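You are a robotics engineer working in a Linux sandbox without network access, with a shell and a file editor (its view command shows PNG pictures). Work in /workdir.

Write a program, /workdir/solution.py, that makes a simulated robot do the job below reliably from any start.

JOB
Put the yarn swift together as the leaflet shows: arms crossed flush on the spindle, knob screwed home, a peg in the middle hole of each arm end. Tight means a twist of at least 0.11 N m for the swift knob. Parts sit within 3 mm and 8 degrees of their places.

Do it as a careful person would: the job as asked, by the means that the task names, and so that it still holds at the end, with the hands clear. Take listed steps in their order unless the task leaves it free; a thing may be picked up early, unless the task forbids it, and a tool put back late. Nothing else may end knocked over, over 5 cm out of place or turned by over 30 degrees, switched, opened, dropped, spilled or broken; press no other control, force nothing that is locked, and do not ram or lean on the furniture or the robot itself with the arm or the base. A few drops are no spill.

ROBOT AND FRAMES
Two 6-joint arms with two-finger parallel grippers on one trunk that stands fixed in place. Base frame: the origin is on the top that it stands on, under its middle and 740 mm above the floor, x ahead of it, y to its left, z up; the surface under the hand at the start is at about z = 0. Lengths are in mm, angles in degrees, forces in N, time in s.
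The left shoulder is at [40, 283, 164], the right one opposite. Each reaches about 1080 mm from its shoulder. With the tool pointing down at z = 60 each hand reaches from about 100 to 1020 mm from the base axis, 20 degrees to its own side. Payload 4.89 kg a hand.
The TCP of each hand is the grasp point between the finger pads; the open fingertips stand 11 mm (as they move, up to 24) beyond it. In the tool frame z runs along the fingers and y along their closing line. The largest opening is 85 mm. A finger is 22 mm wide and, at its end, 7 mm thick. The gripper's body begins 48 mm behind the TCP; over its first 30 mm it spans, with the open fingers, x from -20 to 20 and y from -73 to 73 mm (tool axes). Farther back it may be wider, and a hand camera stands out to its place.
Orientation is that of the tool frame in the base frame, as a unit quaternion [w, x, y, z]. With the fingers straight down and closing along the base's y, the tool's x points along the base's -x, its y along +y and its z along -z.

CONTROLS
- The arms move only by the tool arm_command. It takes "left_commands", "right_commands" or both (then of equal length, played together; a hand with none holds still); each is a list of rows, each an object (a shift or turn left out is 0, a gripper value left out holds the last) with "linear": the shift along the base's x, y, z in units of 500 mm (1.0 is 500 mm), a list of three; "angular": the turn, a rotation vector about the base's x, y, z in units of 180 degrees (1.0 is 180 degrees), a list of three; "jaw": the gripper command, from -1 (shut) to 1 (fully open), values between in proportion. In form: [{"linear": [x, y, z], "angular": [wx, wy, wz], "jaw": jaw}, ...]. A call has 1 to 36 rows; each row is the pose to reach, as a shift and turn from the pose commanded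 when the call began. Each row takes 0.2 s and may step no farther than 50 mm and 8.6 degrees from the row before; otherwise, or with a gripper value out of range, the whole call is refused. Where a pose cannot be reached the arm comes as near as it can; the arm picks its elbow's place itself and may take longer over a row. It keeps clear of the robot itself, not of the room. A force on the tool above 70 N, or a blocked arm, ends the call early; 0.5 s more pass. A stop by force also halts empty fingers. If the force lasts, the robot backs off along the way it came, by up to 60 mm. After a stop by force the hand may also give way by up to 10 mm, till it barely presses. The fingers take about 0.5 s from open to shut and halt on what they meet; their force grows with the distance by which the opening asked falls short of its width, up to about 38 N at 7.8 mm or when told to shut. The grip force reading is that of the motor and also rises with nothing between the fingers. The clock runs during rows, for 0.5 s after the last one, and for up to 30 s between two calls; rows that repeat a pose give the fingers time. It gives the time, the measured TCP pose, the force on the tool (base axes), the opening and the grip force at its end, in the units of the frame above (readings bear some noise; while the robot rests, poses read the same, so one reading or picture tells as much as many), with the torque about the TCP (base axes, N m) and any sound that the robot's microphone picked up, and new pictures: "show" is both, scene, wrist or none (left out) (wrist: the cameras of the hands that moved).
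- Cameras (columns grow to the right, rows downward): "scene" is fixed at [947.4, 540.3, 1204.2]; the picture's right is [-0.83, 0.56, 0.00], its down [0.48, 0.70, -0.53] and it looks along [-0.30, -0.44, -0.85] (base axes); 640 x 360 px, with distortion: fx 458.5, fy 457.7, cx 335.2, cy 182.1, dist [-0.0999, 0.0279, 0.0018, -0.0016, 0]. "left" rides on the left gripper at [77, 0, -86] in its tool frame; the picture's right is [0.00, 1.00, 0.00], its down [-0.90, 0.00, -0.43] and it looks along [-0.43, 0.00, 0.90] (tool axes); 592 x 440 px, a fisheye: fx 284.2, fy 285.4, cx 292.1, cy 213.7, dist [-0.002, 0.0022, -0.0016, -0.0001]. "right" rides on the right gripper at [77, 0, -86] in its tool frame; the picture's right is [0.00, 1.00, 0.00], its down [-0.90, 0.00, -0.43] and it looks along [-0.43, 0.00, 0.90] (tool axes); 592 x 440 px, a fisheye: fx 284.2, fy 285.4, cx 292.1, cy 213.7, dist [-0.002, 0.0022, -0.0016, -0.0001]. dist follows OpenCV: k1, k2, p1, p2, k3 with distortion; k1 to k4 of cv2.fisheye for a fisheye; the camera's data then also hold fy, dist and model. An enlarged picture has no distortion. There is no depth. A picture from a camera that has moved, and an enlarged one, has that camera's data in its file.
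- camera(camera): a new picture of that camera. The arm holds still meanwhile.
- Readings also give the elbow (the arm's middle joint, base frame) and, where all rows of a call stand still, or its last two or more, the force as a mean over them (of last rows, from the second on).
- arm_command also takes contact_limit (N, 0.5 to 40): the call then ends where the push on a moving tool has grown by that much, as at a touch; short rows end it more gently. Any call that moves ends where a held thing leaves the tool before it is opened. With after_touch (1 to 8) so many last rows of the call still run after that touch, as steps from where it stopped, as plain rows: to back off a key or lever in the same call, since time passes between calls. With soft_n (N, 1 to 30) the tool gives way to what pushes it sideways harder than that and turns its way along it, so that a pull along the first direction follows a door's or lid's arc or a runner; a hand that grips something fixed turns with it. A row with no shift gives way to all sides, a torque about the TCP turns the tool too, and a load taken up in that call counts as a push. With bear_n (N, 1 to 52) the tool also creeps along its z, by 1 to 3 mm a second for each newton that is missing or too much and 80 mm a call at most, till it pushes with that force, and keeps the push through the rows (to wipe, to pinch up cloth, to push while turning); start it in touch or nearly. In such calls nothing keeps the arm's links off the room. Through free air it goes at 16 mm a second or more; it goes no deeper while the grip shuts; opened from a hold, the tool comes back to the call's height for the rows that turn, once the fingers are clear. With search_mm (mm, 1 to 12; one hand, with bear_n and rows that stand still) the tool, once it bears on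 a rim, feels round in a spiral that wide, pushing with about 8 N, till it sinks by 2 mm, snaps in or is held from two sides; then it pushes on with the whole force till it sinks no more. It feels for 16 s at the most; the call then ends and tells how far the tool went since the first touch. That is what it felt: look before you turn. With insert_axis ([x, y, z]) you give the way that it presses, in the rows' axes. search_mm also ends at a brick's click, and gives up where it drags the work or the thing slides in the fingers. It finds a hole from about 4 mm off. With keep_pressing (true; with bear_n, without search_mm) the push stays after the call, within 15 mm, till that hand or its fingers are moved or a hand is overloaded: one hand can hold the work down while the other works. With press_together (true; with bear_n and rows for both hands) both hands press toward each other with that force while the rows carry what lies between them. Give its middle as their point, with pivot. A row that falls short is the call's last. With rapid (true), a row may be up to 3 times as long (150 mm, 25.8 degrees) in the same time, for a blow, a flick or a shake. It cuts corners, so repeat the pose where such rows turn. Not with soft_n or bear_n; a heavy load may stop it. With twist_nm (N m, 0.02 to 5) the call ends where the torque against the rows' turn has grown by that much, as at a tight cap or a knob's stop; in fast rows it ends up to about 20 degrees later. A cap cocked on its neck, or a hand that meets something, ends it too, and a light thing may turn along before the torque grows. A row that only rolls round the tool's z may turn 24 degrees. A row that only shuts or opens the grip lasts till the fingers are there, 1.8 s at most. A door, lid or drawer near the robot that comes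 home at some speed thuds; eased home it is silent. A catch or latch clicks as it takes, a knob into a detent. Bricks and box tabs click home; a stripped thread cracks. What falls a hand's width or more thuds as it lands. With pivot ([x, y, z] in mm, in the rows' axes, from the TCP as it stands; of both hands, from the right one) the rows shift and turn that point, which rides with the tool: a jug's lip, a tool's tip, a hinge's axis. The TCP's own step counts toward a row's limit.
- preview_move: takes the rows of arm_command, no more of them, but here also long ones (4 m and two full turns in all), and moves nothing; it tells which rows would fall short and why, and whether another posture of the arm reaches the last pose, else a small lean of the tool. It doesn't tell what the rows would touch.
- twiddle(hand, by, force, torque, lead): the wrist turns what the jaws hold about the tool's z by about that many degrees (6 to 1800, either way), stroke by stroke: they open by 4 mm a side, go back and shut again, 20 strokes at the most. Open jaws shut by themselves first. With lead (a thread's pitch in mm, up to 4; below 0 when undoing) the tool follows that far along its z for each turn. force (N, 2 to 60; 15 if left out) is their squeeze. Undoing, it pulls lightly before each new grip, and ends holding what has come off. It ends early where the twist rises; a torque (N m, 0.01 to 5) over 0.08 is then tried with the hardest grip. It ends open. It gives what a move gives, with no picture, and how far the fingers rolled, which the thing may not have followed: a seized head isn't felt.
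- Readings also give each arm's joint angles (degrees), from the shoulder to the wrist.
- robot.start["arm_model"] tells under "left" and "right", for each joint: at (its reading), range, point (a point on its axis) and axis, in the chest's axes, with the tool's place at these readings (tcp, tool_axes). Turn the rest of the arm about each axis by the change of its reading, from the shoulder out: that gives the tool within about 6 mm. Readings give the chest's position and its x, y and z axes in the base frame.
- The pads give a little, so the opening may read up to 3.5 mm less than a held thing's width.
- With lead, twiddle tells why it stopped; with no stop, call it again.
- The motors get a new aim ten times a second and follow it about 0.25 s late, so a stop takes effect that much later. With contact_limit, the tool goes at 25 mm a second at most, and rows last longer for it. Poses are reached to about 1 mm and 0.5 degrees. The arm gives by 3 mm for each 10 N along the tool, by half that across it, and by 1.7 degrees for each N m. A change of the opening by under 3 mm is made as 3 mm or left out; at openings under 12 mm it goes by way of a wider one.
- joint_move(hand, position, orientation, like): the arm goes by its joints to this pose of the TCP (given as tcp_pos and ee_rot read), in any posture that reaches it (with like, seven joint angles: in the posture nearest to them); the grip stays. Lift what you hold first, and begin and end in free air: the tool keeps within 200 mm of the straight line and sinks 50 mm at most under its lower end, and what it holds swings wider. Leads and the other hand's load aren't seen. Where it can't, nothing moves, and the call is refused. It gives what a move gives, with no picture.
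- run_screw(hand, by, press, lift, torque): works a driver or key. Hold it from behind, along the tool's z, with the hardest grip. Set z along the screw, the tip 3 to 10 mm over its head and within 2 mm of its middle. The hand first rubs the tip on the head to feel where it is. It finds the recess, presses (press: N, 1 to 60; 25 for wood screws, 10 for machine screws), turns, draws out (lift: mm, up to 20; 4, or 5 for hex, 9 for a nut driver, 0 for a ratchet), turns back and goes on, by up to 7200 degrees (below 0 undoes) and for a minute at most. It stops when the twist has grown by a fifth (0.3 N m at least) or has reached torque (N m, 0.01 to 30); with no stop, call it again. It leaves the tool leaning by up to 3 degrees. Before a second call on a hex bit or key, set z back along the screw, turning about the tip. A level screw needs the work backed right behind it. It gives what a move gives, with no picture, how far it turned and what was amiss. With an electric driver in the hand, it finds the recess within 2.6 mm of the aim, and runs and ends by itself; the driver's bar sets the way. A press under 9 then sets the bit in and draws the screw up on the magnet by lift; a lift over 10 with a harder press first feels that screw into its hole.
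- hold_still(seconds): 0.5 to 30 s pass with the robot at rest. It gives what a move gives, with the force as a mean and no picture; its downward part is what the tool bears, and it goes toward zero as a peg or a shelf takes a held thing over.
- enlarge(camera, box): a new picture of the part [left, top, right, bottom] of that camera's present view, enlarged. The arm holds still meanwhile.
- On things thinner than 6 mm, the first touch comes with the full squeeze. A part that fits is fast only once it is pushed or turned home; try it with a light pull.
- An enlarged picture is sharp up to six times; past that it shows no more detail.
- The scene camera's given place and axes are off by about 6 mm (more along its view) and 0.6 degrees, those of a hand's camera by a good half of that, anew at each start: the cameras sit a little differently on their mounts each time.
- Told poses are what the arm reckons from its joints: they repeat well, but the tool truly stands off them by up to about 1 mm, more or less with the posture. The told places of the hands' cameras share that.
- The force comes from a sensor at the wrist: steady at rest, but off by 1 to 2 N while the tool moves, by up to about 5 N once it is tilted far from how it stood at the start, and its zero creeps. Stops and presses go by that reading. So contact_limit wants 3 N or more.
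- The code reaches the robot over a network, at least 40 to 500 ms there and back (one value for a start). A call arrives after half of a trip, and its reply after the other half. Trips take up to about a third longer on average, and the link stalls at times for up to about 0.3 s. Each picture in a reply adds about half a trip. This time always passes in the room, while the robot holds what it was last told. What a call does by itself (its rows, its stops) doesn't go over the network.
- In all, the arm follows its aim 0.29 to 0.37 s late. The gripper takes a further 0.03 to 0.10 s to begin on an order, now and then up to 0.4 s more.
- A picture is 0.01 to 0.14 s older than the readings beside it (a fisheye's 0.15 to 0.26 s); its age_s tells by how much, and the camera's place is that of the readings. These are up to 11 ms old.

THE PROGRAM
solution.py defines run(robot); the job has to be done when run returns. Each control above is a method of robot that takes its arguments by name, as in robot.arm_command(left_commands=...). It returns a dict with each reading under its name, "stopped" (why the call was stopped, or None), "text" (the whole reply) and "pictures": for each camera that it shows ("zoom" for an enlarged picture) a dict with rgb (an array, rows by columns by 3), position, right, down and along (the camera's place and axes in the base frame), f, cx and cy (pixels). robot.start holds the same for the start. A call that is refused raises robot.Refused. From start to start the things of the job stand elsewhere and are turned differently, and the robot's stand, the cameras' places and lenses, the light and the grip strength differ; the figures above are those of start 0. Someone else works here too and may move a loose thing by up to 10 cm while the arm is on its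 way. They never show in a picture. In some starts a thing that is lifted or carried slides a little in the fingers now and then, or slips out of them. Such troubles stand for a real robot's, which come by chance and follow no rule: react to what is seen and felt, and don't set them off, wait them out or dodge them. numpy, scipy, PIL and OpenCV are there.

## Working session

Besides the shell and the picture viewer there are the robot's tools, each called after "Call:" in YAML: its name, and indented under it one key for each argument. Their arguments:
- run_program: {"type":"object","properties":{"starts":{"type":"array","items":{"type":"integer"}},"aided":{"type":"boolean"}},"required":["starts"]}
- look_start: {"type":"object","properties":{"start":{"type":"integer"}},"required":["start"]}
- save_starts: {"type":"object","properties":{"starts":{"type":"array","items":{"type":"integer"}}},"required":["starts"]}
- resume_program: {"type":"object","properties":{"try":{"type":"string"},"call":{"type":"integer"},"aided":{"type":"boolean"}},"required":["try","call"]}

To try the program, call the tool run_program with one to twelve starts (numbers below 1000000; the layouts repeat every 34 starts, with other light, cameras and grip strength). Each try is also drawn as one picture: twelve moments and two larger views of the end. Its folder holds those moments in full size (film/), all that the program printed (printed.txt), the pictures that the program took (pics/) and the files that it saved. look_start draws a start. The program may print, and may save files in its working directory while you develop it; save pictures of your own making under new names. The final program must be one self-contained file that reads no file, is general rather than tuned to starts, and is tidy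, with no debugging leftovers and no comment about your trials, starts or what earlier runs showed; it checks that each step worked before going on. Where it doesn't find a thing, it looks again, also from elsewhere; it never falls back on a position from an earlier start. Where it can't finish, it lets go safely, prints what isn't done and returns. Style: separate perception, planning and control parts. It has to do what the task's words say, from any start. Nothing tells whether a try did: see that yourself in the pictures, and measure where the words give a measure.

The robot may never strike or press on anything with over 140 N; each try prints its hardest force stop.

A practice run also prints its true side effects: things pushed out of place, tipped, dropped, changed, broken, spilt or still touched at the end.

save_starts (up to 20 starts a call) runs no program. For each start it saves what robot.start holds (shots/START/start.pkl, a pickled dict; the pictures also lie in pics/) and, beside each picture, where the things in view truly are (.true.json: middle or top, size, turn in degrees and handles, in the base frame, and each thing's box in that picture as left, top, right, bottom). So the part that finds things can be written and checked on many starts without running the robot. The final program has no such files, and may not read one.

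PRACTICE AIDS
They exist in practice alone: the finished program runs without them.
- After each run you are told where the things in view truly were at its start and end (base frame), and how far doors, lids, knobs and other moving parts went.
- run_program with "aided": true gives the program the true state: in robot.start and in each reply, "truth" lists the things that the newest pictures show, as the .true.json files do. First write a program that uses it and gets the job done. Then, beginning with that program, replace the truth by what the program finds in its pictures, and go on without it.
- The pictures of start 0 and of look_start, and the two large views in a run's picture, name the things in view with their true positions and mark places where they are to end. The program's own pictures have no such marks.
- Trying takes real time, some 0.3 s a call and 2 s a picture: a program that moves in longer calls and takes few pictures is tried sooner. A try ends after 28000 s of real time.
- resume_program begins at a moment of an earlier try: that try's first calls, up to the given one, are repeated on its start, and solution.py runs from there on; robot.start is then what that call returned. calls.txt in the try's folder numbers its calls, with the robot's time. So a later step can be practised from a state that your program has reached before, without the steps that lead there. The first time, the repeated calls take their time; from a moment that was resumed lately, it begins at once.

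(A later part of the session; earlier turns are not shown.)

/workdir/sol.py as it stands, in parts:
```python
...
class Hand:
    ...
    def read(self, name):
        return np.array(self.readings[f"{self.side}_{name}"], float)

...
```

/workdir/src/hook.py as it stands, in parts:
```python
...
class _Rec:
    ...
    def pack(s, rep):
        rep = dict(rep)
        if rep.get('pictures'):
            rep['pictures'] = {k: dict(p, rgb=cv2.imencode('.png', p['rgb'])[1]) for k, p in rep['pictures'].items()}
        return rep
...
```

```bash
cd /workdir && ls runs/015_start2 && cat runs/015_start2/printed.txt && grep -n "mount\b\|^!" runs/015_start2/trace.txt | head -40; sed -n 1,135p runs/015_start2/trace.txt | grep -v "enlarge\|camera" | cut -c1-170
```

```text
calls.txt
film
film.png
pics
printed.txt
solution.py
dark arm: the dark arm slipped out of the fingers
dark arm: the dark arm does not go in
dark arm: the dark arm does not go in
The swift is put together.grep: runs/015_start2/trace.txt: No such file or directory
sed: can't read runs/015_start2/trace.txt: No such file or directory
```

View /workdir/runs/015_start2/film.png

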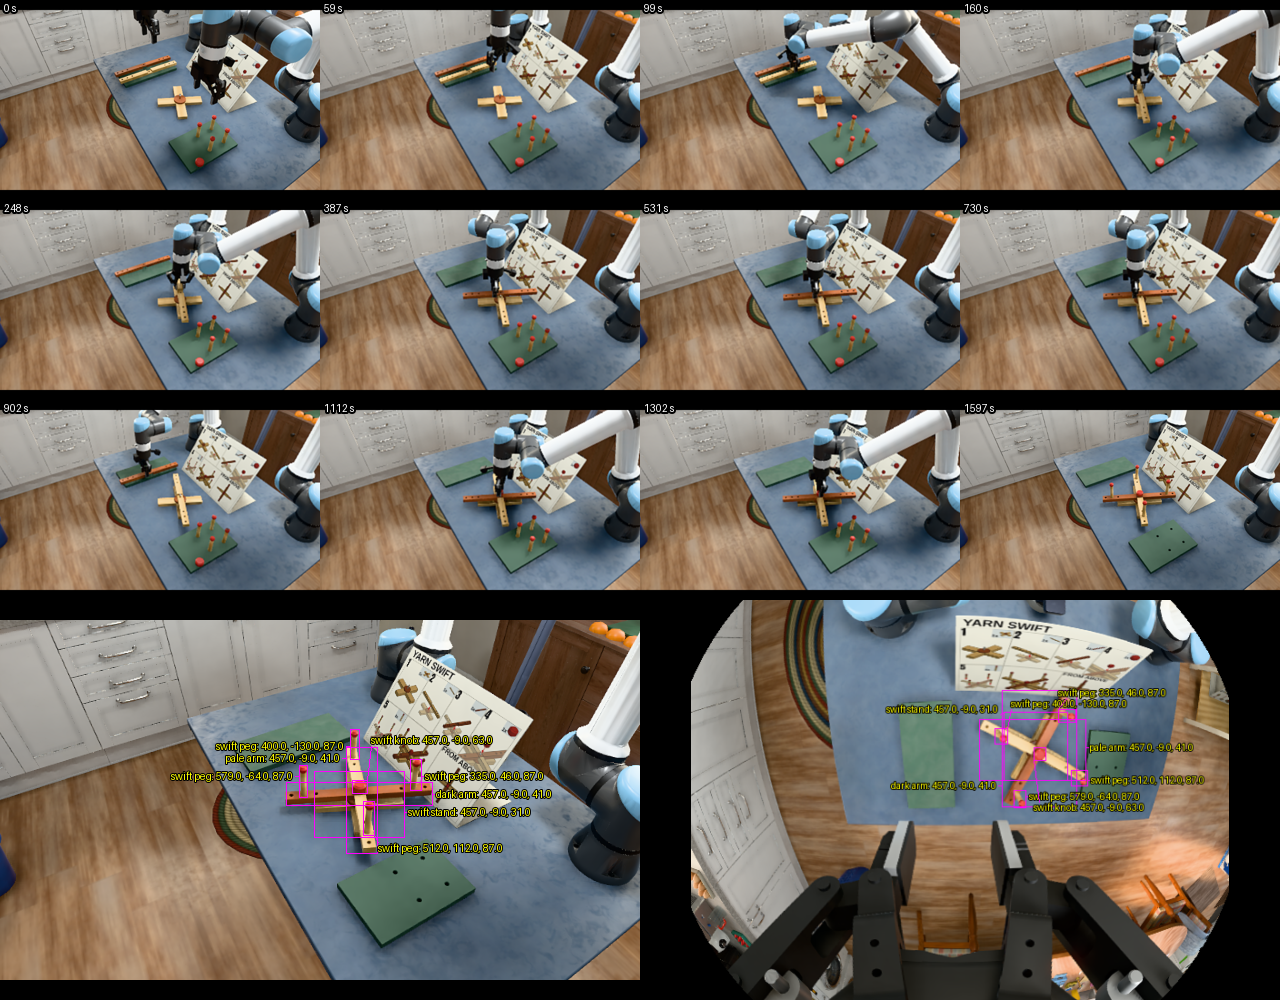

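```bash
cd /workdir && grep -c "development hook" runs/015_start2/solution.py solution.py; ls runs; ls runs/015_start2/pics | wc -l; ls runs/015_start2/pics | head -5; head -c 1500 runs/015_start2/calls.txt; tail -5 runs/015_start2/solution.py; cat build.py; du -sh runs/015_start2
```

```text
runs/015_start2/solution.py:1
solution.py:1
002_start1
004_start4
005_start2
006_start2
007_start2
008_start2
009_start2
010_start2
011_start29
011_start7
011_start9
012_start7
012_start9
015_start2
434
000_left.json
000_left.png
000_right.json
000_right.png
000_scene.json
1 3.8 s arm_command
2 6.3 s arm_command
3 6.6 s camera
4 9.4 s arm_command
5 9.6 s camera
6 14.7 s arm_command
7 15.0 s enlarge
8 19.2 s arm_command
9 19.4 s enlarge
10 25.0 s arm_command
11 26.9 s arm_command
12 27.1 s enlarge
13 31.4 s arm_command
14 31.6 s enlarge
15 36.8 s arm_command
16 40.1 s arm_command
17 40.4 s camera
18 43.2 s arm_command
19 43.4 s camera
20 48.6 s arm_command
21 48.9 s enlarge
22 53.1 s arm_command
23 53.3 s enlarge
24 58.9 s arm_command
25 60.8 s arm_command
26 61.1 s enlarge
27 65.3 s arm_command
28 65.5 s enlarge
29 69.1 s arm_command
30 69.3 s camera
31 72.1 s arm_command
32 72.3 s camera
33 77.9 s arm_command
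34 78.1 s enlarge
35 80.5 s arm_command
36 80.8 s enlarge
37 86.0 s arm_command
38 91.7 s arm_command
39 94.2 s arm_command
40 94.4 s enlarge
41 96.1 s arm_command
42 99.2 s arm_command
43 99.4 s enlarge
44 101.2 s arm_command
45 102.9 s arm_command
46 105.2 s arm_command
47 105.4 s enlarge
48 109.6 s arm_command
49 109.8 s camera
50 110.3 s enlarge
51 112.1 s arm_command
52 113.8 s arm_command
53 114.0 s enlarge
54 115.9 s arm_command
55 117.4 s arm_command
56 118.9 s arm_command
57 120.4 s arm_command
58 121.8 s arm_command
59 123.3 s arm_command
60 124.8 s arm_command
61 126.3 s arm_command
62 127.8 s arm_command
63 129.9 s arm_command
64 130.2 s enlarge
65 131.9 s arm_command
66 132.2 s enlarge
67 134.0 s arm_command
68 134.2 s enlarge
69 136.0 s arm_command
70 137.5 s arm_command
71 139.0 s arm_command
72 140.4 s arm_command
73 142.0        print(_tb.format_exc()[-900:])
    finally:
        if not hasattr(robot, 'replay'):
            _pk.dump(_LOG, open('rec.pkl', 'wb')); open('trace.txt', 'w').write('\n'.join(_TR))
            print(f'real {_tm.time()-_T0:.0f}s cpu {_tm.process_time():.0f}s calls {len(_LOG)}')
import sys,glob
src=''.join(open(f).read() for f in sorted(glob.glob('/workdir/src/[a-d]_*.py')))
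open('/workdir/sol.py','w').write(src)
if len(sys.argv)>1:
    extra='' if sys.argv[1]=='final' else ''.join(open(f'/workdir/src/{n}.py').read() for n in sys.argv[1:])
    open('/workdir/solution.py','w').write(src+extra)
75M	runs/015_start2
```

```bash
cd /workdir && python3 - <<'EOF'
p='src/hook.py'; s=open(p).read()
s=s.replace("hasattr(robot, 'replay')","hasattr(type(robot), 'replay')")
s=s.replace("dict(p, rgb=cv2.imencode('.png', p['rgb'])[1])","dict(p, rgb=None)")
s=s.replace("""_pk.dump(_LOG, open('rec.pkl', 'wb')); open('trace.txt', 'w').write('\\n'.join(_TR))""","""open('trace.txt', 'w').write('\\n'.join(_TR)); _pk.dump(_LOG, open('rec.pkl', 'wb'))""")
open(p,'w').write(s)
EOF
ls runs/015_start2/pics | grep png | tr '\n' ' ' | cut -c1-1500; cat runs/015_start2/pics/020_*.json; grep -v arm_command runs/015_start2/calls.txt | awk '{printf "%s:%s ",$1,$2}' | cut -c1-1500
```

```text
000_left.png 000_right.png 000_scene.png 004_left.png 006_left.png 009_zoom.png 011_zoom.png 015_zoom.png 018_zoom.png 022_right.png 025_right.png 028_zoom.png 030_zoom.png 034_zoom.png 037_zoom.png 039_right.png 042_right.png 045_zoom.png 047_zoom.png 053_zoom.png 057_zoom.png 062_zoom.png 064_left.png 065_zoom.png 069_zoom.png 082_zoom.png 084_zoom.png 087_zoom.png 1000_left.png 1001_zoom.png 1003_zoom.png 1005_zoom.png 1007_zoom.png 1009_zoom.png 1026_zoom.png 102_zoom.png 104_zoom.png 118_zoom.png 120_zoom.png 133_zoom.png 135_zoom.png 149_zoom.png 151_zoom.png 163_zoom.png 165_zoom.png 179_zoom.png 181_zoom.png 183_zoom.png 209_zoom.png 213_right.png 215_right.png 217_zoom.png 219_zoom.png 222_zoom.png 225_zoom.png 229_zoom.png 235_right.png 237_right.png 239_zoom.png 241_zoom.png 243_zoom.png 247_zoom.png 251_zoom.png 253_right.png 254_zoom.png 256_zoom.png 259_zoom.png 261_zoom.png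 274_zoom.png 276_zoom.png 278_zoom.png 280_zoom.png 282_zoom.png 295_zoom.png 297_zoom.png 311_zoom.png 313_zoom.png 327_zoom.png 329_zoom.png 340_zoom.png 342_zoom.png 352_zoom.png 354_zoom.png 361_zoom.png 363_zoom.png 366_zoom.png 368_zoom.png 370_zoom.png 377_zoom.png 379_zoom.png 381_zoom.png 393_zoom.png 395_zoom.png 397_zoom.png 399_zoom.png 407_zoom.png 409_zoom.png 422_zoom.png 424_zoom.png 442_right.png 444_right.png 446_zoom.png 448_zoom.png 451_zoom.png 454_zoom.png 458_zoom.png 460_right.png 461_zoom.png 463_zoom.png 476_zoom.png 478_zoom.png 489_zoom.png 491_zoom.png 504_zoom.p
3:6.6 5:9.6 7:15.0 9:19.4 12:27.1 14:31.6 17:40.4 19:43.4 21:48.9 23:53.3 26:61.1 28:65.5 30:69.3 32:72.3 34:78.1 36:80.8 40:94.4 43:99.4 47:105.4 49:109.8 50:110.3 53:114.0 64:130.2 66:132.2 68:134.2 81:153.2 83:155.3 95:172.8 97:174.9 108:190.9 110:193.0 122:210.5 124:212.5 135:228.5 137:230.6 149:248.1 151:250.2 153:252.2 177:288.1 180:297.0 182:300.0 184:305.4 186:308.0 188:311.9 191:317.1 195:323.1 200:332.5 202:335.6 204:340.5 206:343.1 208:346.7 211:351.7 215:357.6 217:363.0 218:363.5 220:365.9 222:367.9 224:369.9 236:387.7 238:389.7 240:391.6 242:393.7 244:395.7 256:413.4 258:415.4 271:434.6 273:436.6 286:455.6 288:457.6 299:473.8 301:475.8 310:488.6 312:490.6 319:500.3 321:502.3 323:504.3 325:506.3 327:508.3 334:518.0 336:520.0 338:522.0 349:537.9 351:539.9 353:541.9 355:543.9 363:555.0 365:557.1 377:574.6 379:576.6 396:610.7 398:613.8 400:619.3 402:622.0 404:625.5 407:630.7 411:636.7 413:641.5 414:642.1 416:644.6 428:662.4 430:664.5 441:680.8 443:682.9 455:700.7 457:702.8 469:720.5 471:722.5 479:733.8 481:735.9 483:738.0 496:757.3 498:759.4 504:767.6 506:769.7 520:790.3 522:792.4 530:803.6 532:805.7 534:807.8 542:819.0 544:821.0 546:823.0 548:825.1 561:844.4 563:846.5 565:848.6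 582:883.0 584:886.1 586:891.3 588:894.0 590:897.3 593:902.5 597:908.4 599:913.2 600:913.7 602:916.0 610:927.1 612:929.1 621:942.0 623:944.0 632:956.9 634:958.9 647:978.2 649:980.2 668:1008.6 671:1017.2 673:1020.2 675:1025.8 677:1028.5 679:1038.2 682:1043.2 686:1049.2 689:1061.3 690:1062.0 693cat: 'runs/015_start2/pics/020_*.json': No such file or directory
```

```bash
cd /workdir; ls; cat build.py; wc -l src/*
```

```text
D.pkl
build.py
colstat.py
devlib.py
dv.py
geo.py
geo2.py
geofit.py
mont.py
pics
runs
shots
sol.py
solution.py
src
start0
t1.py
t2.py
t3.py
t4.py
tab.py
tmp
import sys,glob
src=''.join(open(f).read() for f in sorted(glob.glob('/workdir/src/[a-d]_*.py')))
open('/workdir/sol.py','w').write(src)
if len(sys.argv)>1:
    extra='' if sys.argv[1]=='final' else ''.join(open(f'/workdir/src/{n}.py').read() for n in sys.argv[1:])
    open('/workdir/solution.py','w').write(src+extra)
  378 src/a_model.py
  459 src/b_see.py
  347 src/c_plan.py
  514 src/d_ctl.py
   64 src/hook.py
 1762 total
```

```bash
cd /workdir; cat src/d_ctl.py
```

```text
# ======================================================================================
# Control: the hands, the skills and the job
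# ======================================================================================

GIVE = 0.3               # mm that the arm yields for each N
PARK = (330, 245, 650)   # places of the left hand; those of the right hand mirror them
LOOKOUTS = [[(465, 235, 400), (465, 50, 400)], [(560, 240, 360), (420, 130, 330)]]
RUN_DOWN_TORQUE = 0.07
TIGHT_TORQUE = 0.19
LEAST_TORQUE = 0.135
TRIES = 9


class Hand:
    """One arm with its gripper and camera. All moves are reckoned from the pose that it reads."""

    def __init__(self, robot, side, readings):
        self.robot, self.side, self.readings = robot, side, readings
        chest = pose(readings["chest position"], np.transpose(readings["chest axes"]))
        self.linkage = Linkage(robot.start["arm_model"][side], chest)
        self.lens = robot.start["pictures"][side]
        self.camera_seat = inv(self.pose) @ camera_pose(self.lens)
        self.mount = np.eye(4)
        self.mirror = np.array([1, 1 if side == "left" else -1, 1])
        self.neighbour = None
        self.load = self.grip = None

    def read(self, name):
        return np.array(self.readings[f"{self.side}_{name}"], float)

    @property
    def pose(self):
        return pose(self.read("tcp_pos"), Rotation.from_quat(np.roll(self.read("ee_rot"), -1)).as_matrix())

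    @property
    def joints(self):
        return self.read("joint angles")[self.linkage.used]

    @property
    def opening(self):
        return float(self.read("width"))

    @property
    def force(self):
        return self.read("mean force" if f"{self.side}_mean force" in self.readings else "contact_force")

    @property
    def twist(self):
        return self.read("ft_torque")[2]

    def post(self, place):
        return pose(np.multiply(place, self.mirror), TOOL_DOWN)

    def send(self, poses, opening=None, **guards):
        """Run one call of poses; true if one of the given guards ended it."""
        steps = [difference(frame, self.pose) for frame in poses]
        rows = [{"linear": list(step[:3] / 500), "angular": list(step[3:] / 180)} for step in steps]
        if opening is not None:
            rows = [dict(row, jaw=float(np.clip(opening / 42.5 - 1, -1, 1))) for row in rows]
        before = self.opening
        reply = self.robot.arm_command(**{f"{self.side}_commands": rows}, **guards)
        self.readings.update(reply)
        if self.load:
            self.load.pose = self.pose @ self.grip
            if self.opening < min(before, self.load.shape.width) - 6 and self.opening < 10:
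                name, self.load = self.load.shape.name, None
                raise Setback(f"the {name} slipped out of the fingers")
        if reply["stopped"] and not guards.keys() & {"contact_limit", "twist_nm"}:
            raise Setback(f"the {self.side} arm was stopped: {reply['stopped']}")
        return bool(reply["stopped"])

    def follow(self, poses, opening=None, **guards):
        """Go through the poses and come to rest at the last; true if a guard stopped the hand."""
        while poses:
            turns = [norm(difference(frame, self.pose)[3:]) for frame in poses[:34]]
            count = next((i for i, angle in enumerate(turns) if angle > 150), len(turns))
            part, poses = poses[:count], poses[count:]
            if self.send(part + part[-1:] * (0 if poses else 2), opening, **guards):
                return True
            gap = difference(part[-1], self.pose)
            if norm(gap[:3]) > 7 or norm(gap[3:]) > 4:
                raise Setback(f"the {self.side} arm fell short of its aim")
            poses = line(self.pose, poses[0], 45, 8.2) + poses[1:] if poses else []
        return False

    def move(self, tool, stride=20.0, **guards):
        return self.follow(line(self.pose, tool, stride), **guards)

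    def set_jaws(self, opening):
        self.send([self.pose] * 3, opening)

    def take(self, part, width, opening=0.0):
        """Shut the jaws on a part of this width."""
        self.set_jaws(opening)
        if not width - 4.5 < self.opening < width + 2.5:
            found = self.opening
            self.set_jaws(max(width, found) + 10)
            raise Setback(f"the jaws shut to {found:.0f} mm on the {part.shape.name}")
        grip = inv(self.pose) @ part.pose
        self.load, self.grip = part, shifted(grip, -LEFT * carry(grip, part.shape.middle)[1] * (part.shape is not PEG))

    def let_go(self):
        self.load = None
        self.set_jaws(self.opening + 11)

    def press(self, travel, force, free):
        """Push straight down in small steps, giving way sideways, till the hand bears this force
        more than in free air or has gone this far; true if it bears the force."""
        start = self.pose
        for _ in range(int(travel / 2) + 10):
            push, gone = self.force - free, start[2, 3] - self.pose[2, 3]
            if push[2] > force - 0.6 or gone > travel - 0.3:
                break
            down = np.clip(min((force - push[2]) * GIVE * 1.2, travel - gone), 0.5, 3.2)
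            aside = 0.1 * np.sign(push[:2]) * np.clip(np.abs(push[:2]) - 0.6, 0, 5)
            self.send([shifted(self.pose, np.r_[aside, -down])] * 3)
        return self.force[2] - free[2] > force - 0.6

    def ease_off(self, free):
        """Lift the hand till it hardly bears on anything."""
        for _ in range(3):
            push = self.force[2] - free[2]
            if push > 1.5:
                self.send([shifted(self.pose, UP * min((push - 0.5) * GIVE, 5))] * 3)

    def turn_about(self, pivot, angle, stride, lead=0.0, **guards):
        """Turn about a vertical line, rising by the lead for each turn; true if a guard stopped it."""
        count = int(abs(angle) / stride) + 1
        return self.follow([motion(np.r_[0, 0, lead * part / 360, 0, 0, part], pivot) @ self.pose
                            for part in np.linspace(0, angle, count + 1)[1:]], **guards)

    def look(self, target=None, radius=0.0):
        """A wide view, or an enlarged one of the ball of this radius round the target."""
        if target is None:
            picture = self.robot.camera(camera=self.side)["pictures"][self.side]
        else:
            wide = View(self.lens, self.pose @ self.camera_seat @ self.mount)
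            half = int(np.clip(np.arctan(radius / norm(target - wide.eye)) * wide.focal[0], 40, 190))
            column, row = np.clip(wide.project(target), half, wide.size - half).astype(int).tolist()
            box = [column - half, row - half, column + half, row + half]
            picture = self.robot.enlarge(camera=self.side, box=box)["pictures"]["zoom"]
        riders = [Body(gripper_shape(self.opening), self.pose)] + ([self.load] if self.load else [])
        return View(picture, camera_pose(picture) @ self.mount, riders)


class Job:
    """The assembly: what is known of the table, and the steps that change it."""

    def __init__(self, robot):
        readings = dict(robot.start)
        self.robot = robot
        self.hands = [Hand(robot, side, readings) for side in ("left", "right")]
        for hand, other in zip(self.hands, self.hands[::-1]):
            hand.neighbour = other.linkage.spheres(other.linkage.solve(other.post(PARK)))
        self.hand = self.hands[1]
        self.chart = self.stand = self.leaflet = None
        self.placed, self.loose, self.boards = [], [], []

    # ---- what stands on the table --------------------------------------------------

    @property
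    def swift(self):
        return [self.stand] + self.placed if self.stand else []

    def things(self, but=None):
        everything = self.swift + self.loose + self.boards + [self.leaflet]
        return [body for body in everything if body not in (None, but, self.hand.load)]

    def hand_choice(self):
        return {hand: 0.0 if hand is self.hand else 8.0 for hand in self.hands}

    def level_swift(self):
        level = pose(self.stand.position * [1, 1, 0]) @ spin(heading(self.stand.pose))
        move_all(self.swift, level @ inv(self.stand.pose))

    def refit_swift(self, views, bodies=None, window=6):
        """Fit the swift, or some bodies of it, anew; the rest goes along. True if it is there."""
        self.level_swift()
        bodies = bodies or self.swift
        before = bodies[0].pose
        match = fit(bodies, views, self.things(), (12, 12, 0.5, 0.15, 0.15, 5), window)
        rigid = bodies[0].pose @ inv(before)
        if believable(match):
            move_all([body for body in self.swift if body not in bodies], rigid)
        else:
            move_all(bodies, inv(rigid))
        return believable(match)

    def locate_swift(self):
        frame = self.chart.stand()
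        if frame is None:
            raise Setback("the stand is not in sight")
        self.stand = self.stand or Body(STAND, frame)
        frame = frame @ spin(90 * round(wrapped(heading(self.stand.pose) - heading(frame)) / 90))
        results = []
        for angle in (0, 90, 180, 270) if self.placed else (0,):
            move_all(self.swift, frame @ spin(angle) @ inv(self.stand.pose))
            match = fit(self.swift, self.chart.views, (), (15, 15, 0.5, 0.1, 0.1, 6), 12)
            results.append((match.outline + 0.03 * (angle == 0), self.stand.pose))
        move_all(self.swift, max(results, key=lambda result: result[0])[1] @ inv(self.stand.pose))
        self.level_swift()

    def survey(self, hand, lookouts):
        """Look over the table from two places and note where everything is."""
        self.employ(hand)
        views = []
        for tool in sorted(map(hand.post, lookouts), key=lambda tool: norm(tool[:3, 3] - hand.pose[:3, 3])):
            self.travel(tool)
            views.append(hand.look())
        self.chart = Chart(views)
        self.leaflet = self.chart.leaflet() or self.leaflet
        self.boards = self.chart.boards()
        self.locate_swift()
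        settled = [body.shape for body in self.placed + [hand.load] if body]
        arms = [arm for arm in (self.chart.arm(shape) for shape in ARMS if shape not in settled) if arm]
        for arm in arms:
            fit([arm], views, self.swift, (15, 15, 12, 0.1, 4, 5), 14, arm.pose[:3, :3])
        self.loose = arms + self.chart.red_parts(self.swift + [self.leaflet] * bool(self.leaflet))

    def calibrate(self, hand):
        """Find how this hand's camera sits, by looking at the stand from several sides."""
        for attempt in range(4):
            hand.mount = np.eye(4)
            try:
                self.survey(hand, LOOKOUTS[attempt % 2])
            except Setback as trouble:
                print(trouble)
                continue
            views = []
            for angle, back, height in ((0, 45, 215), (80, 30, 215), (-80, 30, 215), (0, 0, 125)):
                self.travel(pose(self.stand.position) @ spin(angle) @ pose((back, 0, height), TOOL_DOWN))
                views.append(hand.look(self.stand.position + 22 * UP, 125))
            mount, spread = mount_correction(views, self.stand)
            if spread < 1.5:
                hand.mount = mount
                return
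        raise Setback(f"the {hand.side} camera could not be set by the stand")

    def find(self, shape, attempt):
        """The next part of this shape and the close views that show how it lies."""
        known = [body.position[1] for body in self.loose if body.shape is shape]
        hands = sorted(self.hands, key=lambda hand: -hand.mirror[1] * (known[0] if known else 0) - 120 * (hand is self.hand))
        for hand, lookouts in product(hands, LOOKOUTS[::-1] if attempt % 2 else LOOKOUTS):
            self.survey(hand, lookouts)
            parts = [body for body in self.loose if body.shape is shape]
            for part in sorted(parts, key=lambda body: norm(body.position - self.stand.position)):
                viewer, tools = plan_views(part.middle, self.hand_choice(), self.things())
                self.employ(viewer)
                views = []
                for tool in sorted(tools, key=lambda tool: norm(tool[:3, 3] - viewer.pose[:3, 3])):
                    self.travel(tool)
                    views.append(viewer.look(part.cloud.mean(axis=0), {KNOB: 36, PEG: 65}.get(shape, 135)))
                if identify(part, views, self.things(but=part)):
                    return part, views
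        raise Setback(f"no {shape.name} was found")

    # ---- moving about --------------------------------------------------------------

    def travel(self, tool, opening=None):
        hand = self.hand
        hand.follow(route(hand, tool, self.things(), 25.0 if hand.load else 40.0), opening)

    def employ(self, hand):
        """Make this the working hand; the other waits high up at its own side."""
        if hand is not self.hand:
            self.travel(self.hand.post(PARK))
            self.hand = hand

    # ---- skills --------------------------------------------------------------------

    def track(self, part, window):
        """Look at a part that lies before the hand and note where it is now."""
        view = self.hand.look(part.middle - part.axis * 25 * (part.shape is PEG), 32 if part.shape is KNOB else 58)
        if not believable_in([view], part, self.things(but=part), (10, 10, 0.8, 1.5, 1.5, 4), window):
            raise Setback(f"the {part.shape.name} is no longer where it was")

    def pick(self, part):
        """Take hold of a part; true if it can be mounted as it is held."""
        grasp = plan_grasp(part, self.hand_choice(), self.things(but=part))
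        hold, hand = inv(part.pose) @ grasp.tool, grasp.hand
        self.employ(hand)
        self.travel(backed(grasp.tool, HOVER), grasp.width + PLAY)
        self.track(part, 10)
        tool = part.pose @ hold
        hand.move(backed(tool, HOVER - 12))
        if hand.move(backed(tool, 3), stride=5, contact_limit=7):
            raise Setback(f"the fingers met something on their way to the {part.shape.name}")
        self.track(part, 6)
        hand.move(pose(carry(part.pose, hold[:3, 3]), tool[:3, :3]))
        hand.take(part, grasp.width)
        return grasp.direct

    def lift(self):
        hand = self.hand
        if hand.move(backed(hand.pose, 22), stride=5, contact_limit=14):
            raise Setback(f"the {hand.load.shape.name} is caught")

    def watch_load(self, view):
        """Note how the load sits in the fingers now."""
        hand, part = self.hand, self.hand.load
        axes, around = hand.pose[:3, :3], self.things()
        if not believable_in([view], part, around, (6, 1, 2, 1, 6, 1), 5, axes=axes):
            pads = carry(hand.pose, UP * 12)
            guesses = [motion(np.r_[axes @ (0, 0, slide), axes[:, 1] * pitch], pads) @ part.pose
                       for pitch, slide in product((0, -12, 12, -25, 25), (0, 8))]
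            if not best_guess(part, guesses, [view], around, (12, 1, 8, 1, 15, 1), 14, axes):
                part.pose = hand.pose @ hand.grip
                raise Setback(f"the {part.shape.name} is not seen in the fingers")
        hand.grip = inv(hand.pose) @ part.pose

    def look_at_load(self):
        part = self.hand.load
        radius = {KNOB: 48, PEG: 62}.get(part.shape, 70)
        view = self.hand.look(carry(part.pose, UP * 45 * (part.shape is PEG)), radius)
        self.watch_load(view)
        return view

    def put_down(self):
        """Set the load down on a free patch, turned so that it comes to lie better."""
        hand = self.hand
        tool = plan_rest(hand, self.chart, self.things())
        self.travel(shifted(tool, 16 * UP))
        if not hand.move(shifted(tool, 3 * UP), stride=3, contact_limit=6):
            free = hand.force
            hand.press(3.0, 2.5, free)
        hand.let_go()
        hand.move(backed(hand.pose, 45), stride=6)

    def align(self, seat, probe):
        """Bring the load to just above its seat, by views that show both."""
        hand, part = self.hand, self.hand.load
        for _ in range(5):
            view = self.look_at_load()
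            if not self.refit_swift([view], [seat.base] if part.shape is PEG else None, 8):
                raise Setback("the swift is no longer where it was")
            aim = shifted(seat.pose, UP * (seat.entry + 4.5))
            error = difference(aim, part.pose)
            settled = norm(error[:2]) < 0.6 and abs(error[2]) < 2 and norm(error[3:]) < 0.8
            aim = motion(probe, aim[:3, 3]) @ aim if settled else aim
            if norm(error[:2]) > 2.5:
                hand.move(shifted(aim @ inv(hand.grip), UP * max(0, -error[2])))
            hand.move(aim @ inv(hand.grip), stride=8)
            if settled:
                return

    def drive(self, seat, force, free):
        """Press the load into its seat; true if it went down as far as it should."""
        hand = self.hand
        height = seat.miss(hand.load)[1]
        hand.press(height + (7 if hand.load.shape is PEG else 2), force, free)
        return seat.miss(hand.load)[1] < (3 if hand.load.shape is PEG else 1.5)

    def insert(self, force):
        """Carry the load to a free seat and press it in. A part that catches is tried again a little aside."""
        hand, shape = self.hand, self.hand.load.shape
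        for attempt in range(3):
            self.look_at_load()
            seat = plan_mount(hand, free_seats(shape, self.stand, self.placed), self.things())
            self.travel(shifted(seat.pose, UP * (seat.entry + (28 if shape is DARK_ARM else 18))) @ inv(hand.grip))
            if self.refit_swift([hand.look()], window=14):
                break
            self.survey(hand, LOOKOUTS[attempt % 2])
        for i, aside in enumerate([np.zeros(3)] * 2 + list(0.9 * circle(4)) + list(1.7 * circle(6))):
            self.align(seat, np.r_[aside, 0, 0, (i % 3 - 1) * (i > 1)])
            free = hand.force
            if self.drive(seat, force, free):
                return seat, free
            if hand.move(shifted(hand.pose, UP * (seat.entry + 5 - seat.miss(hand.load)[1])), stride=4, contact_limit=25):
                break
        raise Setback(f"the {shape.name} does not go in")

    def regrip_knob(self, knob, angle, opening):
        """Let go of the knob on the spindle, turn the wrist back and take hold again."""
        hand = self.hand
        hand.let_go()
        hand.turn_about(knob.position, angle, 7.5)
        self.track(knob, 4)
        hand.move(tool_at(knob.middle, hand.pose[:3, 1], -UP, 5.5, KNOB.width))
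        free = hand.force, hand.twist
        hand.take(knob, KNOB.width, opening)
        return free

    def screw_home(self, free):
        """Run the knob down with a light grip, which slips before the thread is harmed; then tighten it."""
        hand, knob = self.hand, self.hand.load
        light, slack = KNOB.width - 2.5, hand.twist
        hand.set_jaws(light)
        for _ in range(11):
            hand.press(1.5, 2.5, free)
            room = hand.linkage.roll_room(hand.joints)[0] - 7
            if hand.turn_about(knob.position, -room, 7.5, THREAD_PITCH, twist_nm=RUN_DOWN_TORQUE):
                break
            if hand.twist - slack > RUN_DOWN_TORQUE:
                break
            free, slack = self.regrip_knob(knob, hand.linkage.roll_room(hand.joints)[1] - 7, light)
        else:
            raise Setback("the knob does not run down the thread")
        free, slack = self.regrip_knob(knob, shortfall(hand.linkage.roll_room(hand.joints)[0], 100), 0.0)
        if knob.position[2] > KNOB_HOME + 2:
            hand.turn_about(knob.position, hand.linkage.roll_room(hand.joints)[1] - 7, 5.0, THREAD_PITCH)
            raise Setback("the knob binds before it is home")
        hand.press(3.0, 7.0, free)
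        reached, best = [], 0.0
        while best < TIGHT_TORQUE and len(reached) < 30 and not (len(reached) > 6 and reached[-6] > LEAST_TORQUE):
            hand.turn_about(knob.position, -2.0, 1.5)
            reached.append(hand.twist - slack)
            best = max(reached)
        hand.ease_off(free)
        if best < LEAST_TORQUE:
            raise Setback("the knob is not tight")

    def seat_under(self, part):
        """The seat that a part has already entered, if any."""
        for _, seat in free_seats(part.shape, self.stand, self.placed):
            aside, above, tilt = seat.miss(part)
            if aside < 4.5 and above < max(seat.entry - 2, 1.5) and tilt < 28:
                angle = heading(inv(seat.pose) @ part.pose)
                if part.shape not in ARMS:
                    return seat._replace(offset=seat.offset @ spin(angle))
                if abs(angle) < (8 if part.shape is PALE_ARM else 90):
                    return seat
        return None

    def accept(self, part, seat, views):
        """Check in the views that a part sits home; if so it counts as placed from now on."""
        if not self.refit_swift(views, [seat.base] if part.shape is PEG else None):
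            return False
        home = shifted(seat.pose, UP * (KNOB_HOME - KNOB_START) * (part.shape is KNOB))
        seated = believable_in(views, part, self.things(but=part), (0.2, 0.2, 4, 2, 2, 5), 5, prior=home)
        gap = difference(part.pose, home)
        if not seated or norm(gap[:2]) > 1.5 or abs(gap[2]) > 1.4 or angle_between(part.axis, UP) > (4 if part.shape is PEG else 2):
            return False
        part.pose = motion(gap * [1, 1, 0, 0, 0, 1], home[:3, 3]) @ home
        self.loose.remove(part) if part in self.loose else None
        self.placed.append(part)
        return True

    def mount(self, shape, attempt):
        """One try at the next part; true if it ends up in its place."""
        part, views = self.find(shape, attempt)
        seat = self.seat_under(part)
        if seat and shape is not KNOB and self.accept(part, seat, views):
            return True
        direct = self.pick(part)
        hand, force = self.hand, {KNOB: 4.0, PEG: min(10.0 + attempt, 15.0)}.get(shape, 7.0)
        if seat:
            free = hand.force
            if shape is not KNOB:
                hand.move(shifted(seat.pose, UP * seat.miss(part)[1]) @ inv(hand.grip), stride=2)
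                self.drive(seat, force, free)
        else:
            self.lift()
            if not direct:
                self.look_at_load()
                self.put_down()
                return False
            seat, free = self.insert(force)
        if shape is KNOB:
            self.screw_home(free)
        hand.ease_off(free)
        hand.let_go()
        hand.move(backed(hand.pose, 25 if shape is PEG else 45), stride=10)
        view = hand.look(carry(part.pose, UP * 45 * (shape is PEG)), {KNOB: 50, PEG: 62}.get(shape, 120))
        if not self.accept(part, seat, [view]):
            raise Setback(f"the {shape.name} does not sit home")
        return True

    def free_hand(self):
        """Get rid of the load without a fall, and draw the hand back."""
        hand = self.hand
        if hand.load and not self.seat_under(hand.load):
            self.put_down()
        if hand.load or hand.opening < 12:
            hand.let_go()
        if hand.pose[2, 3] < 170:
            hand.move(backed(hand.pose, 45), stride=8)

    # ---- the job -------------------------------------------------------------------

    def place(self, shape):
        for attempt in range(TRIES):
            try:
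                if self.mount(shape, attempt):
                    return
            except (Setback, self.robot.Refused) as trouble:
                print(f"{shape.name}: {trouble}")
                self.free_hand()
        raise Setback(f"the {shape.name} could not be put in its place")

    def perform(self):
        for hand in self.hands:
            self.calibrate(hand)
        for shape in ORDER:
            self.place(shape)

    def withdraw(self):
        self.free_hand()
        self.travel(self.hand.post(PARK))


ORDER = [PALE_ARM, DARK_ARM, KNOB, PEG, PEG, PEG, PEG]


def run(robot):
    job = Job(robot)
    for step in (job.perform, job.withdraw):
        try:
            step()
        except (Setback, robot.Refused) as trouble:
            print(trouble)
    missing = [shape.name for shape in ORDER[len(job.placed):]]
    print("Not done: " + ", ".join(missing) if missing else "The swift is put together.")
```

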